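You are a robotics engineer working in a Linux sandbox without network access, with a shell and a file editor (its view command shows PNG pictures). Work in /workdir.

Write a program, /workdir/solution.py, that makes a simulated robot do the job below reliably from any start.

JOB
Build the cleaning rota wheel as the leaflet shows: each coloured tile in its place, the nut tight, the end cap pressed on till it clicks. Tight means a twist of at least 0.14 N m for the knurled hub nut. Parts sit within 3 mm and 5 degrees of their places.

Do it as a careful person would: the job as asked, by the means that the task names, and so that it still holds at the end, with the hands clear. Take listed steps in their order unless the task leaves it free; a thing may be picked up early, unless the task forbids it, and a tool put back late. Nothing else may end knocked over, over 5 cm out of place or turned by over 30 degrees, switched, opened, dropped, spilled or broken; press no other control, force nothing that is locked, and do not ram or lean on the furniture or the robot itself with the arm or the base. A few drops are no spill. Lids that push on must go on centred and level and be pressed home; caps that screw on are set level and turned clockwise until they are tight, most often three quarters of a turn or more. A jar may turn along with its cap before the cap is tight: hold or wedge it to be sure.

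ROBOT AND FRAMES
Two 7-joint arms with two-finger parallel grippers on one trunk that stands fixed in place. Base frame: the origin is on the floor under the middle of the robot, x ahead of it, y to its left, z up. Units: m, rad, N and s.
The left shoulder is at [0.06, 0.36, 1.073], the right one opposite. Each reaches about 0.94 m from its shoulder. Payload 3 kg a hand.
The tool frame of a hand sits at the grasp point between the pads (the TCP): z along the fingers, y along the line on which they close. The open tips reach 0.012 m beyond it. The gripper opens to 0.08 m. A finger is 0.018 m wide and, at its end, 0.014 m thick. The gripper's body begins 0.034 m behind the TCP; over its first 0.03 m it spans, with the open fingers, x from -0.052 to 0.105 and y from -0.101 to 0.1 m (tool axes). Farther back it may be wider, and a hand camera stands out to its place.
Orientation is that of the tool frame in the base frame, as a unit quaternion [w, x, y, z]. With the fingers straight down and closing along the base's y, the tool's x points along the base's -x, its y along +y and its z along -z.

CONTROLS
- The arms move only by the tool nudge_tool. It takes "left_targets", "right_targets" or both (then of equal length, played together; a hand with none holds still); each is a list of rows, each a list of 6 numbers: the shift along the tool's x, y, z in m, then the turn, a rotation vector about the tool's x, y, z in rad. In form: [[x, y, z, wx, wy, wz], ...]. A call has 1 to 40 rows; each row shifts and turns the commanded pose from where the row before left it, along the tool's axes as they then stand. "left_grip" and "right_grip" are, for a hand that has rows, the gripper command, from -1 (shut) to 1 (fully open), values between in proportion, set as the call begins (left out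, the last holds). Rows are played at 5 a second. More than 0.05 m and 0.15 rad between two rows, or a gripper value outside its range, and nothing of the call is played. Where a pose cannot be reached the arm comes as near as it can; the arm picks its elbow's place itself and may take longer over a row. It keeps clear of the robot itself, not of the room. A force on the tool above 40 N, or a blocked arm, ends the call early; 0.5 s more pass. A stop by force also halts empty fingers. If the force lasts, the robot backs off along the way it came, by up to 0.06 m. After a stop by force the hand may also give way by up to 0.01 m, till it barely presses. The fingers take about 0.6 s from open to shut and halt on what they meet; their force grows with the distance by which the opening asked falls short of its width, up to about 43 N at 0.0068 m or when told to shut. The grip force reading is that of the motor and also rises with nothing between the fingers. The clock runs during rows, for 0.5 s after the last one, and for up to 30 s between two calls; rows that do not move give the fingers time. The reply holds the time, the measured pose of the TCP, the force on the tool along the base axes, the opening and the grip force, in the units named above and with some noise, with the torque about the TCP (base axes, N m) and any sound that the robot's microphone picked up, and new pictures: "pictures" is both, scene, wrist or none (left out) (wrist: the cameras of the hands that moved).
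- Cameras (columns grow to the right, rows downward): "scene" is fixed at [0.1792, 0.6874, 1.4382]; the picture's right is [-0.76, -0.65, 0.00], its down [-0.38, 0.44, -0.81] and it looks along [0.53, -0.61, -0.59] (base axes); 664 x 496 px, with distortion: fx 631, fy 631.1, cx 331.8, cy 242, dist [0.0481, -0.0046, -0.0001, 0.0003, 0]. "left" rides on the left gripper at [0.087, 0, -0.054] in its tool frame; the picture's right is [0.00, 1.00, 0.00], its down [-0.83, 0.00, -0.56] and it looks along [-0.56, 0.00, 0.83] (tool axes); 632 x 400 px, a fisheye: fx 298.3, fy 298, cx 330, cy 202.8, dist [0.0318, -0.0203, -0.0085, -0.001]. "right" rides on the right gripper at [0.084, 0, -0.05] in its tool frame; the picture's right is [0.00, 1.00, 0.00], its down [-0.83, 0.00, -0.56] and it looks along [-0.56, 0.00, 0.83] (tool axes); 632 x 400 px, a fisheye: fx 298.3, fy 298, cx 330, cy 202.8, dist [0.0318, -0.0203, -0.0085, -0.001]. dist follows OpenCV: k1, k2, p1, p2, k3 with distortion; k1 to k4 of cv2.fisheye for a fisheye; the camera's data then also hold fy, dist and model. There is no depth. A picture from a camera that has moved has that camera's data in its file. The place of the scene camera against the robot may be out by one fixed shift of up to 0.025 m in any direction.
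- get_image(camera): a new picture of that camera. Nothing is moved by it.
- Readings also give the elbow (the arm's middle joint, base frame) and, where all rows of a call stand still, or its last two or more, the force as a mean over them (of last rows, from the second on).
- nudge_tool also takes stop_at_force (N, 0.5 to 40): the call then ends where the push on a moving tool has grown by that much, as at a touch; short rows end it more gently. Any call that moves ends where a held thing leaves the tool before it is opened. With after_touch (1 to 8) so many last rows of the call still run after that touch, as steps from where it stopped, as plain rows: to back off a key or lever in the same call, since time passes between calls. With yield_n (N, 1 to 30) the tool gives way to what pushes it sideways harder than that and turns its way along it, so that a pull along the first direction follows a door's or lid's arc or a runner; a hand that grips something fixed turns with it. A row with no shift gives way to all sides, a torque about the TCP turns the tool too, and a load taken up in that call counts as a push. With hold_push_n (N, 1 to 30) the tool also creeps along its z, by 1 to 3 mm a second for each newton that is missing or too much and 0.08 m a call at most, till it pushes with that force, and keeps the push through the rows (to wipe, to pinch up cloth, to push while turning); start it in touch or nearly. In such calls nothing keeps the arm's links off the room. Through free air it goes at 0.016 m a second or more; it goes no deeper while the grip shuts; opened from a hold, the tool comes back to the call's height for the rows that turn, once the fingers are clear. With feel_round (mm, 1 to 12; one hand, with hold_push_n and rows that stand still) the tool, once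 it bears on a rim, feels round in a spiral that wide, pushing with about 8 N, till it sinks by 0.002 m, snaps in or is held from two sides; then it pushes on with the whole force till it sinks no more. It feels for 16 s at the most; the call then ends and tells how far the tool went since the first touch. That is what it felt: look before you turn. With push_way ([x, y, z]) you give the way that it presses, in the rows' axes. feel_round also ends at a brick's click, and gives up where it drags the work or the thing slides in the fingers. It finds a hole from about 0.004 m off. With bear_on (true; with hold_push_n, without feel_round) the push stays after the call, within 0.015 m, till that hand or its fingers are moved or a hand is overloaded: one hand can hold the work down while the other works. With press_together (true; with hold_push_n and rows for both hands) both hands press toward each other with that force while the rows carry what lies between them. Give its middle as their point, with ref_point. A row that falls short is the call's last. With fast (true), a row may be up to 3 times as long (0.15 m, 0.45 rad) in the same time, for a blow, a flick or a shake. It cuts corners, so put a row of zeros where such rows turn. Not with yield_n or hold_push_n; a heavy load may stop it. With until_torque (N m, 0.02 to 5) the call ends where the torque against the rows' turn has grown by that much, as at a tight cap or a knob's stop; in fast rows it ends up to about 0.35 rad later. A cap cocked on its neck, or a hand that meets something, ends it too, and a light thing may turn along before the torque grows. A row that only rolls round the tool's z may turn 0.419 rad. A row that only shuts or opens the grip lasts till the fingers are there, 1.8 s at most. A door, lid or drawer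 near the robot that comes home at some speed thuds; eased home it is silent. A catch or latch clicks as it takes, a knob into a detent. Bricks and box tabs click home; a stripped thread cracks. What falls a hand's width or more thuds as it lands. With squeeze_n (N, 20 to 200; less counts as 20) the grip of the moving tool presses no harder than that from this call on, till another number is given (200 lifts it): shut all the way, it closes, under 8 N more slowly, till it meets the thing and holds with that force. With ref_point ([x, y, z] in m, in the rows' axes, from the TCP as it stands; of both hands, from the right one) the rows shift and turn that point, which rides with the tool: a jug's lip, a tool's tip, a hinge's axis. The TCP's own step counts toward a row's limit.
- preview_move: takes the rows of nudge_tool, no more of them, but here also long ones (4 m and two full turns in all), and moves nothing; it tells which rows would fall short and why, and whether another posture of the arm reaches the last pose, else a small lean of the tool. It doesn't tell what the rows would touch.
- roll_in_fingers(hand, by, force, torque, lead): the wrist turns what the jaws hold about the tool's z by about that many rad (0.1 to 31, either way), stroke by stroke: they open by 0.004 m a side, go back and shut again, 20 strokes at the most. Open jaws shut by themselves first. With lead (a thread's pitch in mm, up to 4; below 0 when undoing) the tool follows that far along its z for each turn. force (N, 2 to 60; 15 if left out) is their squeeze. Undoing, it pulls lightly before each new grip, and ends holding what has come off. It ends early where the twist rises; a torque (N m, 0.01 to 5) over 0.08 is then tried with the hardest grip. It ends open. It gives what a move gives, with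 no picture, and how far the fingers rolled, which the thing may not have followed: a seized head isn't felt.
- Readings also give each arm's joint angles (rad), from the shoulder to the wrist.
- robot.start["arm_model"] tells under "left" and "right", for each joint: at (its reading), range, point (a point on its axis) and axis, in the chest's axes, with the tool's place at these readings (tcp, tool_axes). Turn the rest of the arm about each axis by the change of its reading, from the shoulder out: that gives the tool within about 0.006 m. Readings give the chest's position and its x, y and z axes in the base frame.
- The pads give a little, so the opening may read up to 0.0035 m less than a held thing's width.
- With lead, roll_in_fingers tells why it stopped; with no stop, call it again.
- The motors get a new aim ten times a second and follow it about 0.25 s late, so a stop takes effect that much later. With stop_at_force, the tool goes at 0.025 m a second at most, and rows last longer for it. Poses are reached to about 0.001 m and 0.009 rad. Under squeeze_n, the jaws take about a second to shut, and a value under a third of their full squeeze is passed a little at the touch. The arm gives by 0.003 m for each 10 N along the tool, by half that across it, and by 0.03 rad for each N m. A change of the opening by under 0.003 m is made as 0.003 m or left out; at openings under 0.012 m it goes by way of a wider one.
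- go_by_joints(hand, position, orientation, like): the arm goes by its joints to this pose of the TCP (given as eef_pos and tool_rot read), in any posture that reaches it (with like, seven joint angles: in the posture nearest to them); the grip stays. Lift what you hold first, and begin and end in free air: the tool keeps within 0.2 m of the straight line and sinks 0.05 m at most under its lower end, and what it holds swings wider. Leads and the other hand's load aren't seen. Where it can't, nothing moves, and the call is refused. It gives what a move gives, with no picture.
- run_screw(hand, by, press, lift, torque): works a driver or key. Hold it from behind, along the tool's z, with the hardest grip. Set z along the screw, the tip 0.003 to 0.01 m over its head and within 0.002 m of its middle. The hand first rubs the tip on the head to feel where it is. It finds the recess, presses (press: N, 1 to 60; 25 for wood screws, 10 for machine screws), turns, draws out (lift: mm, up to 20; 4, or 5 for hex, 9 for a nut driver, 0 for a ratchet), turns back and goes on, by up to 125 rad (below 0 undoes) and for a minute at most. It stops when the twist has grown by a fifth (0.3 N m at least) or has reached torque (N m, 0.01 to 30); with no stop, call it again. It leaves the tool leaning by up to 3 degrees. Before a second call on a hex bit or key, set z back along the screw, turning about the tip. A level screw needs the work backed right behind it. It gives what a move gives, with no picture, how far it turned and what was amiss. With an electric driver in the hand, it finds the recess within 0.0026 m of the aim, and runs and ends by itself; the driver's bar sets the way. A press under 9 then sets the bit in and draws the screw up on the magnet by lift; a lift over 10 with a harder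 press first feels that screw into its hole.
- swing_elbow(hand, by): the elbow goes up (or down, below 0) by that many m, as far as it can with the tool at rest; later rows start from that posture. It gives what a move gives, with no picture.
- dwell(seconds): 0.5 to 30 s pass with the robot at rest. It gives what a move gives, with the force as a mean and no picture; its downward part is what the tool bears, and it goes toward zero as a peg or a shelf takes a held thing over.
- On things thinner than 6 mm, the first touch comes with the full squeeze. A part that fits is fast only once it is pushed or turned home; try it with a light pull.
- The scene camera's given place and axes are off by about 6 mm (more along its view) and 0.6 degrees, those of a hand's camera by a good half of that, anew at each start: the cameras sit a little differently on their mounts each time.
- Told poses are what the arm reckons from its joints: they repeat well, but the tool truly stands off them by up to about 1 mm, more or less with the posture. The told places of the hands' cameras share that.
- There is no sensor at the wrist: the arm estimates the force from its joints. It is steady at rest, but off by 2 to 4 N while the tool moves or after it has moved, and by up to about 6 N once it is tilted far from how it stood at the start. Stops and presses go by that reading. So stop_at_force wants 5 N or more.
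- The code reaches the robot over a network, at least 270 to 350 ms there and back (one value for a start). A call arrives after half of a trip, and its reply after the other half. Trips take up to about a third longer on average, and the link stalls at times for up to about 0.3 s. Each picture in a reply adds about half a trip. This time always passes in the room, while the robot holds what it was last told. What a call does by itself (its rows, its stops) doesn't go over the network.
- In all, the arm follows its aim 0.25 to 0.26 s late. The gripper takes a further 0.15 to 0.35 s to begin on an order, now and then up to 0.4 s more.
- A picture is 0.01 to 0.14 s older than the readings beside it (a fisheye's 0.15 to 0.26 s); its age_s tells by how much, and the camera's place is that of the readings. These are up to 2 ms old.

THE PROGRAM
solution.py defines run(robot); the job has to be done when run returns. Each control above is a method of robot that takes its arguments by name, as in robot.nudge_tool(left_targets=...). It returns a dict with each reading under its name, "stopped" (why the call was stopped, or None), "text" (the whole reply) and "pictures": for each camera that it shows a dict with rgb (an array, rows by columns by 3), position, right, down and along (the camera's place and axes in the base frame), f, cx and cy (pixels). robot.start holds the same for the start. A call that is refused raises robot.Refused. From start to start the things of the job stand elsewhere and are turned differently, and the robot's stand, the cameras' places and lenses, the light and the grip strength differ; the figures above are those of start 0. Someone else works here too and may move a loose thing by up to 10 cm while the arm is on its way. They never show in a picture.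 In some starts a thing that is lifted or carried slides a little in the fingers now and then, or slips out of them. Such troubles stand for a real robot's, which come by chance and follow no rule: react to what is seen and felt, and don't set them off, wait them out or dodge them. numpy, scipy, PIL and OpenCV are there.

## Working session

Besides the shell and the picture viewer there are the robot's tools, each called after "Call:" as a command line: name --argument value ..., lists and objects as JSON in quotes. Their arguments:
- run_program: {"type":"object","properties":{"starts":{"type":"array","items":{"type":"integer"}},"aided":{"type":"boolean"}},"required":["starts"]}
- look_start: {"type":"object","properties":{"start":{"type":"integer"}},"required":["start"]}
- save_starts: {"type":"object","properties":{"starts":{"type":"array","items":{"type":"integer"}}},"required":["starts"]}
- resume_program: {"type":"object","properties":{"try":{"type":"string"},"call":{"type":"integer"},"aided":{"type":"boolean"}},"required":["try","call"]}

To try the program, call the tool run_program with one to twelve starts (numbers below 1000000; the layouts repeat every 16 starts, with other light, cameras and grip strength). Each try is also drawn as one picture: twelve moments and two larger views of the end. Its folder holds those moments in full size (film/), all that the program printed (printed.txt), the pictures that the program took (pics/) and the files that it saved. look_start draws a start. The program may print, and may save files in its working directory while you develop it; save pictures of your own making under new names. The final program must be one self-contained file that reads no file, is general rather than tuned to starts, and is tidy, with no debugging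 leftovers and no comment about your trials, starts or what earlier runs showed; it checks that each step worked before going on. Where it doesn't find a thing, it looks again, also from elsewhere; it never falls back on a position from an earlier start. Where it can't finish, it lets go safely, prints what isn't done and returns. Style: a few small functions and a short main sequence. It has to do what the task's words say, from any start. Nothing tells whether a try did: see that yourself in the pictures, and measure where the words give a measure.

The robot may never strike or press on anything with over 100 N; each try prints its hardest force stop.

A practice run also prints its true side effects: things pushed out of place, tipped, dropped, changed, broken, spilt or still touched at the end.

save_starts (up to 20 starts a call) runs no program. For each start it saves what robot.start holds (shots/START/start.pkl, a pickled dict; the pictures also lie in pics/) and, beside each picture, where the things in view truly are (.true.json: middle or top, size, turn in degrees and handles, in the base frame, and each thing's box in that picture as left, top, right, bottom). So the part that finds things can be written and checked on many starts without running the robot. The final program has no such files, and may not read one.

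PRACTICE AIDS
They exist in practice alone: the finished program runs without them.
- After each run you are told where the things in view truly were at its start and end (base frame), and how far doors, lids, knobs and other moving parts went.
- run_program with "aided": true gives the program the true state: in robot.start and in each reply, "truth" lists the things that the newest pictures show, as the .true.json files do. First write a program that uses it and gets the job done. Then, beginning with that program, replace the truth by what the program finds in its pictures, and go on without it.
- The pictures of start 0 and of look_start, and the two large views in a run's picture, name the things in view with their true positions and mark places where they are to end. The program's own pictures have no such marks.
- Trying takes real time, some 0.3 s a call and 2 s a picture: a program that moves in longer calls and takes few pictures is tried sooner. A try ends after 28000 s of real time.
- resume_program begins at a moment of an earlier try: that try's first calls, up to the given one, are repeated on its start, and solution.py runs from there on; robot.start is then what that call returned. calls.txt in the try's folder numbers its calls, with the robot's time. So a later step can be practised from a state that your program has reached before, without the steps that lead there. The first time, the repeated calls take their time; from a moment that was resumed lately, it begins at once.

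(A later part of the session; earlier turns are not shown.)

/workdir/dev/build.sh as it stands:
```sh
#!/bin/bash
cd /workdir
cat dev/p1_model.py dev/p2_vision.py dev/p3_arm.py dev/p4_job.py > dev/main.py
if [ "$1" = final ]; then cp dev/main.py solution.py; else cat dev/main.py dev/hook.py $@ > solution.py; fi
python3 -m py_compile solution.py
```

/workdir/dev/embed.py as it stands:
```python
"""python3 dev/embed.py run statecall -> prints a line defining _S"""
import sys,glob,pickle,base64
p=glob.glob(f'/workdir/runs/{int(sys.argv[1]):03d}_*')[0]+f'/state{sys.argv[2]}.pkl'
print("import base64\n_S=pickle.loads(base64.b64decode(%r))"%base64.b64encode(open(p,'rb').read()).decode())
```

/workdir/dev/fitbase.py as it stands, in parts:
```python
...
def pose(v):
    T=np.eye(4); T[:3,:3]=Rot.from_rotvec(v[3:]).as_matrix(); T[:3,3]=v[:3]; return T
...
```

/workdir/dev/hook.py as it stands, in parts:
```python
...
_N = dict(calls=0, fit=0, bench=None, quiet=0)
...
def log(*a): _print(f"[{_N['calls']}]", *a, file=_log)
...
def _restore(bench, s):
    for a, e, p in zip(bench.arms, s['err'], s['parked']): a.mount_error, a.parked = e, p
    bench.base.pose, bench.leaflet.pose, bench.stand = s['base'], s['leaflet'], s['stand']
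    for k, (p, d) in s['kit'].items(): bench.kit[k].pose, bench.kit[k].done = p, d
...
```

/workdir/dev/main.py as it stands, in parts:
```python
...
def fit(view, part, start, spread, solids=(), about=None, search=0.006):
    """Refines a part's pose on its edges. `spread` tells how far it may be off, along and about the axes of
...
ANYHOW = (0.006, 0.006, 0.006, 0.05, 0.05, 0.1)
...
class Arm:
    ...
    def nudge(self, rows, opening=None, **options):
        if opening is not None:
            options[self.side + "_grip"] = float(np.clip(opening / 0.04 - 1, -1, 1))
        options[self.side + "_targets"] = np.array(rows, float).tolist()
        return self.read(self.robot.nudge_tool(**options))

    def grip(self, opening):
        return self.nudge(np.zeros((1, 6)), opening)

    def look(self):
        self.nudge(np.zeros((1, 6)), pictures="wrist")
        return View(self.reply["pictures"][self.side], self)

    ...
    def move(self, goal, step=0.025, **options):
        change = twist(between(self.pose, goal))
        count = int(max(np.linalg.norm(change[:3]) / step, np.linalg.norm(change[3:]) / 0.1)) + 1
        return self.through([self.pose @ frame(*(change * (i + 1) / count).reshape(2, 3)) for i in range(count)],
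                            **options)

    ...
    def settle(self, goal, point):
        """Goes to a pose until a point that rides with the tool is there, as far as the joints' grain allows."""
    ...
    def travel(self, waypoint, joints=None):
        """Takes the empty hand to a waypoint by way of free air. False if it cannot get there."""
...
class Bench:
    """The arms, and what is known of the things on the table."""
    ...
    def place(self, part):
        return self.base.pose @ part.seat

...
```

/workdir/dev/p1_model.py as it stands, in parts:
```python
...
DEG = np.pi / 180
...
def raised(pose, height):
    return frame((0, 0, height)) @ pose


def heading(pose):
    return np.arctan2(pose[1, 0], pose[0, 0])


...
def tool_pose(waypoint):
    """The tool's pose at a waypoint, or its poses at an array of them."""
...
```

View /tmp/v.png

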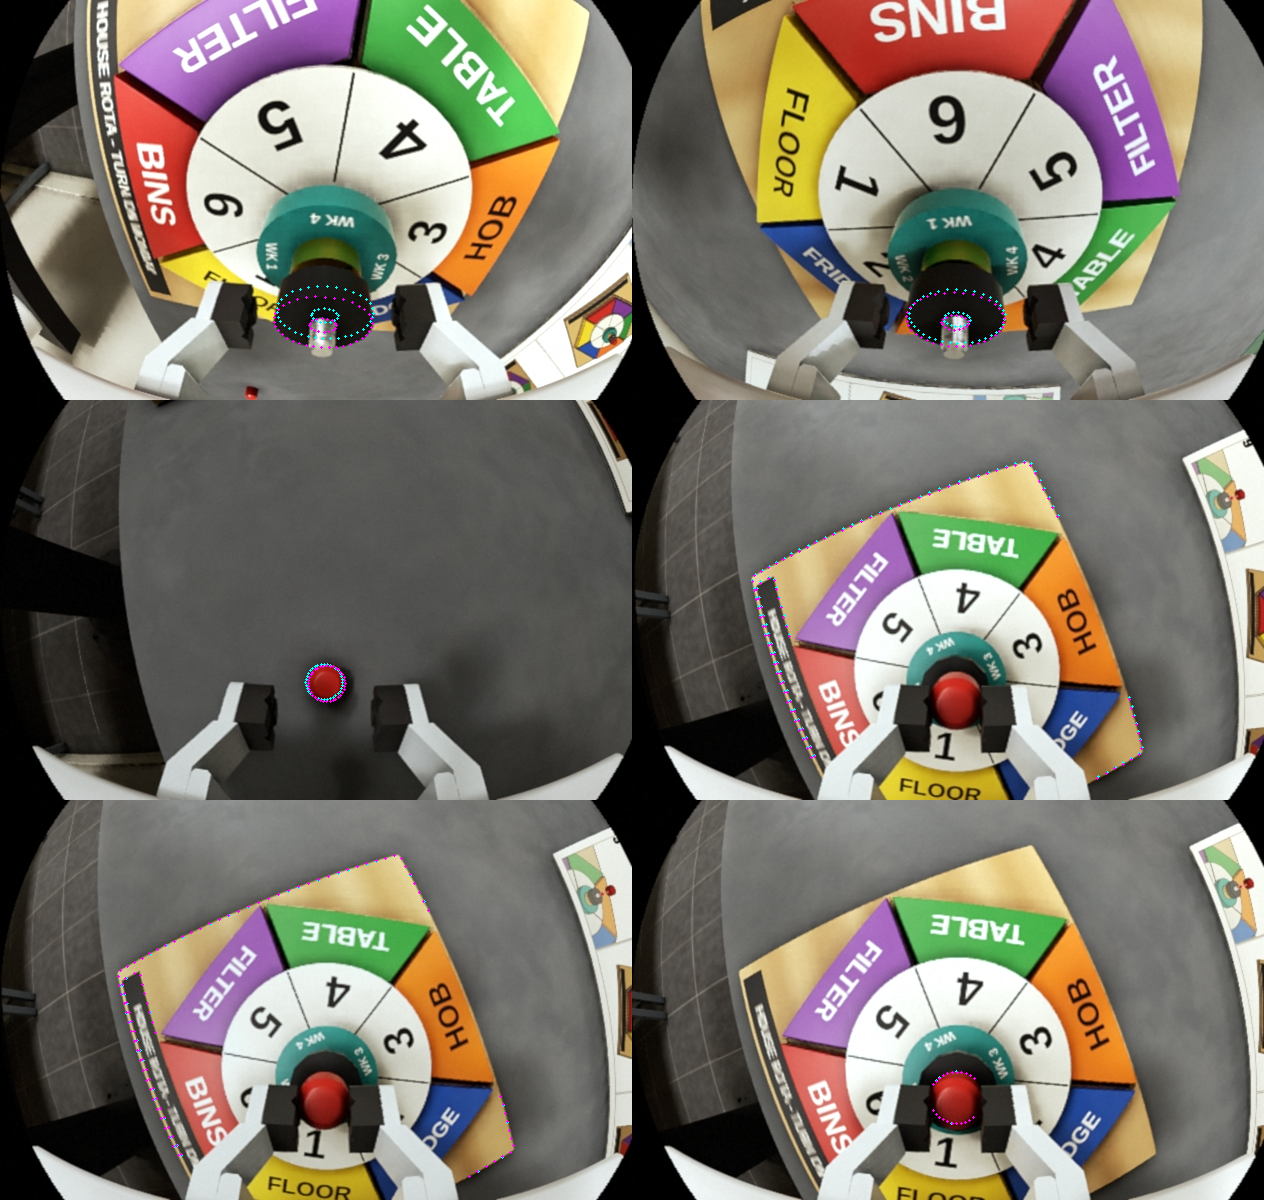

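```bash
cd /workdir; tail -1 runs/011_start4/calls.txt; python3 dev/embed.py 11 23 > /tmp/s.py
cat > /tmp/x.py <<'E'
def tr(name):
    for t in _N.get('truth') or []:
        if name in t['name']: log('TRUTH',t)
def _run(robot):
    bench=Bench(robot); _restore(bench,_S); kit=bench.kit
    part=kit['cap']; arm=bench.arms[1]
    xy=bench.base.pose[:2,3]
    arm.travel(np.r_[xy,0.89,np.pi,0])
    arm.grip(0)
    fit(arm.look(),part,raised(bench.place(part),0.003),ANYHOW); tr('cap')
    arm.settle(tool_pose(np.r_[xy,0.866,np.pi,0]),np.zeros(3))
    for i in range(12):
        arm.nudge([[0,0,0.001,0,0,0],[0]*6,[0]*6],stop_at_force=30)
        log({k:v for k,v in arm.reply.items() if not k.startswith(('left','right','chest','text','pictures','truth'))})
        if arm.force[2]>25: break
    arm.move(raised(arm.pose,0.03))
    fit(arm.look(),part,bench.place(part),ANYHOW); tr('cap')
E
dev/build.sh /tmp/s.py /tmp/x.py
```

```text
415 945.9 s nudge_tool
```

Call:
resume_program --try "011_start4" --call 415 --aided true

```text
start 4: the program ran to its end; ended at 980 s after 25 calls; force stops 0; side effects: none; picture: runs/012_start4/film.png
truly, at the start (base frame, m): rota base middle [0.736, 0.055, 0.79], turned -88.0 degrees; red chore tile middle [0.784, 0.307, 0.748], turned -87.0 degrees; yellow chore tile middle [0.602, 0.331, 0.748], turned -87.0 degrees; blue chore tile middle [0.696, -0.181, 0.748], turned -95.0 degrees; orange chore tile middle [0.77, -0.164, 0.748], turned -94.0 degrees; green chore tile middle [0.702, 0.305, 0.748], turned -71.0 degrees; purple chore tile middle [0.603, -0.19, 0.748], turned -75.0 degrees; spacer bush middle [0.832, -0.144, 0.749], turned -84.0 degrees; room number wheel middle [0.944, 0.291, 0.749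], turned -91.0 degrees; week disc middle [0.861, -0.227, 0.746], turned -98.0 degrees; brass collar middle [0.847, 0.229, 0.745], turned -97.0 degrees; knurled hub nut middle [0.777, -0.303, 0.748], turned -91.0 degrees; end cap middle [0.622, -0.302, 0.748], turned -88.0 degrees
truly, at the end (base frame, m): rota base middle [0.662, 0.057, 0.79], turned -88.0 degrees; red chore tile middle [0.591, 0.056, 0.762], turned -88.0 degrees; yellow chore tile middle [0.635, -0.014, 0.762], turned -28.0 degrees; blue chore tile middle [0.716, -0.012, 0.762], turned 32.0 degrees; orange chore tile middle [0.756, 0.06, 0.762], turned 92.0 degrees; green chore tile middle [0.713, 0.13, 0.762], turned 152.0 degrees; purple chore tile middle [0.631, 0.128, 0.762], turned -149.0 degrees; room number wheel middle [0.673, 0.058, 0.781], turned -29.0 degrees; week disc middle [0.674, 0.058, 0.797], turned -86.0 degrees; brass collar middle [0.674, 0.057, 0.808], turned -99.0 degrees; knurled hub nut middle [0.674, 0.058, 0.822], turned -81.0 degrees; end cap middle [0.673, 0.058, 0.842], turned -93.0 degrees; leaflet middle [1.034, -0.056, 0.873], turned -97.0 degrees
```

```bash
cd /workdir; cut -c1-300 runs/012_start4/log.txt; cat > /tmp/x.py <<'E'
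def tr(name):
    for t in _N.get('truth') or []:
        if name in t['name']: log('TRUTH',t['name'],t['centre'],t['yaw'])
def _run(robot):
    bench=Bench(robot); _restore(bench,_S); kit=bench.kit
    arm=bench.arms[1]
    arm.nudge([[0]*6]*3,0,squeeze_n=200)
    def show(): log('T',arm.reply['right_ft_torque'],'aim %.1f'%(heading(arm.pose)/DEG), arm.reply.get('stopped'))
    show()
    for i in range(14):
        arm.nudge([[0,0,0,0,0,0.03],[0]*6,[0]*6]); show()
        if i%4==3: arm.look(); tr('nut'); tr('base')
    arm.look(); tr('nut'); tr('base')
E
dev/build.sh /tmp/s.py /tmp/x.py; sed -n '388,394p' runs/011_start4/calls.txt
```

```text
[1]   . nudge r 2  t=947.4 [0.6705, 0.0514, 0.9097] F [1.2, 1.0, -0.5] op 0.0299  
[2]   . go_by r 0  t=950.0 [0.6741, 0.0567, 0.9105] F [0.7, -0.9, -0.7] op 0.0299 ('q', [0.55, 0.78, 0.065, 1.319, -0.052, 1.044, 0.62]) 
[3]   . nudge r 1  t=951.0 [0.6734, 0.0577, 0.8903] F [0.9, -0.4, -0.2] op 0.0299  
[4]   . nudge r 1 {'right_grip': -1.0} t=952.4 [0.6734, 0.0577, 0.8894] F [0.8, -0.1, -0.3] op 0.0  
[5]   fit#1 end cap share=0.81 at [674.96  57.51 831.64] h=1.3 tilt=0.6 change [ 1.25  0.05 -0.72] r[ 0.75 -0.06  0.  ]
[5] TRUTH {'name': 'end cap', 'centre': [0.673, 0.058, 0.842], 'size': [0.018, 0.018, 0.017], 'yaw': -95.0, 'tilt': 0, 'foot_top_z': [0.833, 0.85]}
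[6]   . nudge r 3 {'stop_at_force': 10} t=955.4 [0.6732, 0.0577, 0.8657] F [0.2, -1.3, -0.4] op 0.0  
[7]   . nudge r 1 {'stop_at_force': 10} t=956.4 [0.6748, 0.0567, 0.8662] F [0.1, -1.8, -0.9] op 0.0  
[8]   . nudge r 1 {'stop_at_force': 10} t=957.4 [0.6738, 0.0579, 0.8663] F [1.3, -2.6, -1.4] op 0.0  
[9]   . nudge r 1 {'stop_at_force': 10} t=958.4 [0.6727, 0.0571, 0.866] F [1.6, -1.6, -0.2] op 0.0  
[10]   . nudge r 1 {'stop_at_force': 10} t=959.5 [0.6741, 0.0569, 0.8654] F [0.5, -1.7, -0.7] op 0.0  
[11]   . nudge r 1 {'stop_at_force': 10} t=960.5 [0.674, 0.0571, 0.8659] F [0.6, -0.6, -0.8] op 0.0  
[12]   . nudge r 3 {'stop_at_force': 30} t=961.9 [0.674, 0.0571, 0.8659] F [0.4, -0.5, -0.7] op 0.0  
[12] {'stopped': None, 't': 961.9}
[13]   . nudge r 3 {'stop_at_force': 30} t=963.3 [0.6744, 0.0581, 0.865] F [0.5, -1.4, -0.1] op 0.0  
[13] {'stopped': None, 't': 963.3}
[14]   . nudge r 3 {'stop_at_force': 30} t=964.8 [0.6744, 0.058, 0.8639] F [1.2, -1.3, 0.4] op 0.0  
[14] {'stopped': None, 't': 964.8}
[15]   . nudge r 3 {'stop_at_force': 30} t=966.2 [0.6745, 0.0582, 0.8629] F [0.9, -1.2, 0.0] op 0.0  
[15] {'stopped': None, 't': 966.2}
[16]   . nudge r 3 {'stop_at_force': 30} t=967.6 [0.6745, 0.058, 0.8623] F [0.5, -1.1, 0.6] op 0.0  heard: snap
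[16] {'stopped': None, 't': 967.6, 'heard': 'snap'}
[17]   . nudge r 3 {'stop_at_force': 30} t=969.0 [0.6746, 0.0582, 0.8622] F [-0.3, -1.1, 3.6] op 0.0  
[17] {'stopped': None, 't': 969.0}
[18]   . nudge r 3 {'stop_at_force': 30} t=970.4 [0.6745, 0.0582, 0.8622] F [-0.6, -0.4, 4.9] op 0.0  
[18] {'stopped': None, 't': 970.4}
[19]   . nudge r 3 {'stop_at_force': 30} t=971.9 [0.6745, 0.0583, 0.8622] F [-0.8, -0.6, 6.2] op 0.0  
[19] {'stopped': None, 't': 971.9}
[20]   . nudge r 3 {'stop_at_force': 30} t=973.3 [0.6746, 0.0584, 0.8622] F [-1.6, -0.5, 7.7] op 0.0  
[20] {'stopped': None, 't': 973.3}
[21]   . nudge r 3 {'stop_at_force': 30} t=974.9 [0.6746, 0.0591, 0.8621] F [-2.4, -0.9, 9.4] op 0.0  
[21] {'stopped': None, 't': 974.9}
[22]   . nudge r 3 {'stop_at_force': 30} t=976.3 [0.6746, 0.0596, 0.8621] F [-2.7, -1.4, 10.5] op 0.0  
[22] {'stopped': None, 't': 976.3}
[23]   . nudge r 3 {'stop_at_force': 30} t=977.8 [0.6746, 0.0597, 0.8622] F [-2.0, -0.1, 12.4] op 0.0  
[23] {'stopped': None, 't': 977.8}
[24]   . nudge r 2  t=979.0 [0.6744, 0.0579, 0.8841] F [0.7, -1.2, -0.7] op 0.0  
[25]   fit#2 end cap share=0.69 at [675.03  57.31 831.35] h=1.3 tilt=0.6 change [ 1.32 -0.16  1.99] r[-0.07  0.56 -0.01]
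[25] TRUTH {'name': 'end cap', 'centre': [0.673, 0.058, 0.842], 'size': [0.018, 0.018, 0.017], 'yaw': -93.0, 'tilt': 0, 'foot_top_z': [0.833, 0.85]}
388 791.5 s nudge_tool
389 856.6 s roll_in_fingers
390 857.7 s nudge_tool
391 907.6 s roll_in_fingers
392 908.7 s nudge_tool
393 910.2 s nudge_tool
394 911.6 s nudge_tool
```

Call:
resume_program --try "011_start4" --call 392 --aided true

```text
start 4: the program ran to its end; ended at 936 s after 19 calls; force stops 0; side effects: rota nut is still touched; picture: runs/013_start4/film.png
truly, at the start (base frame, m): rota base middle [0.736, 0.055, 0.79], turned -88.0 degrees; red chore tile middle [0.784, 0.307, 0.748], turned -87.0 degrees; yellow chore tile middle [0.602, 0.331, 0.748], turned -87.0 degrees; blue chore tile middle [0.696, -0.181, 0.748], turned -95.0 degrees; orange chore tile middle [0.77, -0.164, 0.748], turned -94.0 degrees; green chore tile middle [0.702, 0.305, 0.748], turned -71.0 degrees; purple chore tile middle [0.603, -0.19, 0.748], turned -75.0 degrees; spacer bush middle [0.832, -0.144, 0.749], turned -84.0 degrees; room number wheel middle [0.944, 0.291, 0.749], turned -91.0 degrees; week disc middle [0.861, -0.227, 0.746], turned -98.0 degrees; brass collar middle [0.847, 0.229, 0.745], turned -97.0 degrees; knurled hub nut middle [0.777, -0.303, 0.748], turned -91.0 degrees; end cap middle [0.622, -0.302, 0.748], turned -88.0 degrees
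truly, at the end (base frame, m): rota base middle [0.662, 0.057, 0.79], turned -89.0 degrees; red chore tile middle [0.591, 0.056, 0.762], turned -88.0 degrees; yellow chore tile middle [0.635, -0.014, 0.762], turned -28.0 degrees; blue chore tile middle [0.716, -0.012, 0.762], turned 32.0 degrees; orange chore tile middle [0.756, 0.06, 0.762], turned 91.0 degrees; green chore tile middle [0.713, 0.13, 0.762], turned 152.0 degrees; purple chore tile middle [0.631, 0.128, 0.762], turned -149.0 degrees; room number wheel middle [0.673, 0.058, 0.781], turned -29.0 degrees; week disc middle [0.674, 0.058, 0.797], turned -86.0 degrees; brass collar middle [0.674, 0.057, 0.808], turned -99.0 degrees; knurled hub nut middle [0.674, 0.058, 0.822], turned -90.0 degrees; end cap middle [0.622, -0.302, 0.748], turned -88.0 degrees; leaflet middle [1.034, -0.056, 0.873], turned -97.0 degrees
```

```bash
cd /workdir; cut -c1-300 runs/013_start4/log.txt
```

```text
[1]   . nudge r 3 {'squeeze_n': 200, 'right_grip': -1.0} t=910.7 [0.674, 0.0579, 0.8303] F [1.5, -0.7, 0.0] op 0.0302  
[1] T [0.14, 0.07, 0.1] aim 176.1 None
[2]   . nudge r 3  t=912.1 [0.674, 0.0579, 0.8303] F [0.8, -0.8, -0.3] op 0.0302  
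[2] T [0.06, 0.01, 0.35] aim 175.0 None
[3]   . nudge r 3  t=913.6 [0.674, 0.0579, 0.8303] F [1.7, -1.7, 0.3] op 0.0302  
[3] T [0.1, 0.09, 0.27] aim 173.2 None
[4]   . nudge r 3  t=915.0 [0.6741, 0.0579, 0.8302] F [0.2, -0.2, -0.6] op 0.0302  
[4] T [-0.07, -0.06, 0.31] aim 171.5 None
[5]   . nudge r 3  t=916.4 [0.6741, 0.0578, 0.8302] F [0.8, -1.4, -0.1] op 0.0302  
[5] T [-0.02, -0.06, 0.31] aim 169.9 None
[6] TRUTH knurled hub nut [0.674, 0.058, 0.822] -87.0
[6] TRUTH rota base [0.662, 0.057, 0.79] -88.0
[7]   . nudge r 3  t=919.0 [0.6741, 0.0579, 0.8302] F [0.8, -0.7, -0.7] op 0.0302  
[7] T [0.0, -0.08, 0.33] aim 168.2 None
[8]   . nudge r 3  t=920.5 [0.674, 0.0579, 0.8302] F [0.9, -1.4, -0.2] op 0.0302  
[8] T [0.07, -0.15, 0.22] aim 166.2 None
[9]   . nudge r 3  t=921.9 [0.6739, 0.0579, 0.8302] F [0.0, -1.9, 0.1] op 0.0302  
[9] T [0.17, -0.09, 0.44] aim 165.0 None
[10]   . nudge r 3  t=923.4 [0.6739, 0.0579, 0.8302] F [-0.6, -2.2, 0.2] op 0.0302  
[10] T [0.08, -0.14, 0.51] aim 163.4 None
[11] TRUTH knurled hub nut [0.674, 0.058, 0.822] -90.0
[11] TRUTH rota base [0.662, 0.057, 0.79] -89.0
[12]   . nudge r 3  t=926.0 [0.6737, 0.058, 0.8301] F [0.1, -1.9, 0.1] op 0.0302  
[12] T [0.14, 0.02, 0.72] aim 162.0 None
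[13]   . nudge r 3  t=927.5 [0.6737, 0.058, 0.8301] F [1.6, -1.4, -1.0] op 0.0306  
[13] T [0.15, -0.06, 0.75] aim 160.0 None
[14]   . nudge r 3  t=928.9 [0.6736, 0.058, 0.8301] F [1.9, -0.9, -0.4] op 0.031  
[14] T [0.09, 0.17, 0.63] aim 158.3 None
[15]   . nudge r 3  t=930.3 [0.6737, 0.058, 0.8301] F [1.5, -0.9, -0.3] op 0.031  
[15] T [0.06, 0.13, 0.72] aim 156.6 None
[16] TRUTH knurled hub nut [0.674, 0.058, 0.822] -90.0
[16] TRUTH rota base [0.662, 0.057, 0.79] -89.0
[17]   . nudge r 3  t=932.8 [0.6736, 0.058, 0.8301] F [1.6, -0.4, -0.7] op 0.031  
[17] T [-0.06, 0.14, 0.68] aim 154.7 None
[18]   . nudge r 3  t=934.3 [0.6732, 0.0582, 0.83] F [1.1, -0.1, -0.1] op 0.031  
[18] T [-0.08, 0.08, 0.64] aim 152.9 None
[19] TRUTH knurled hub nut [0.674, 0.058, 0.822] -90.0
[19] TRUTH rota base [0.662, 0.057, 0.79] -89.0
```

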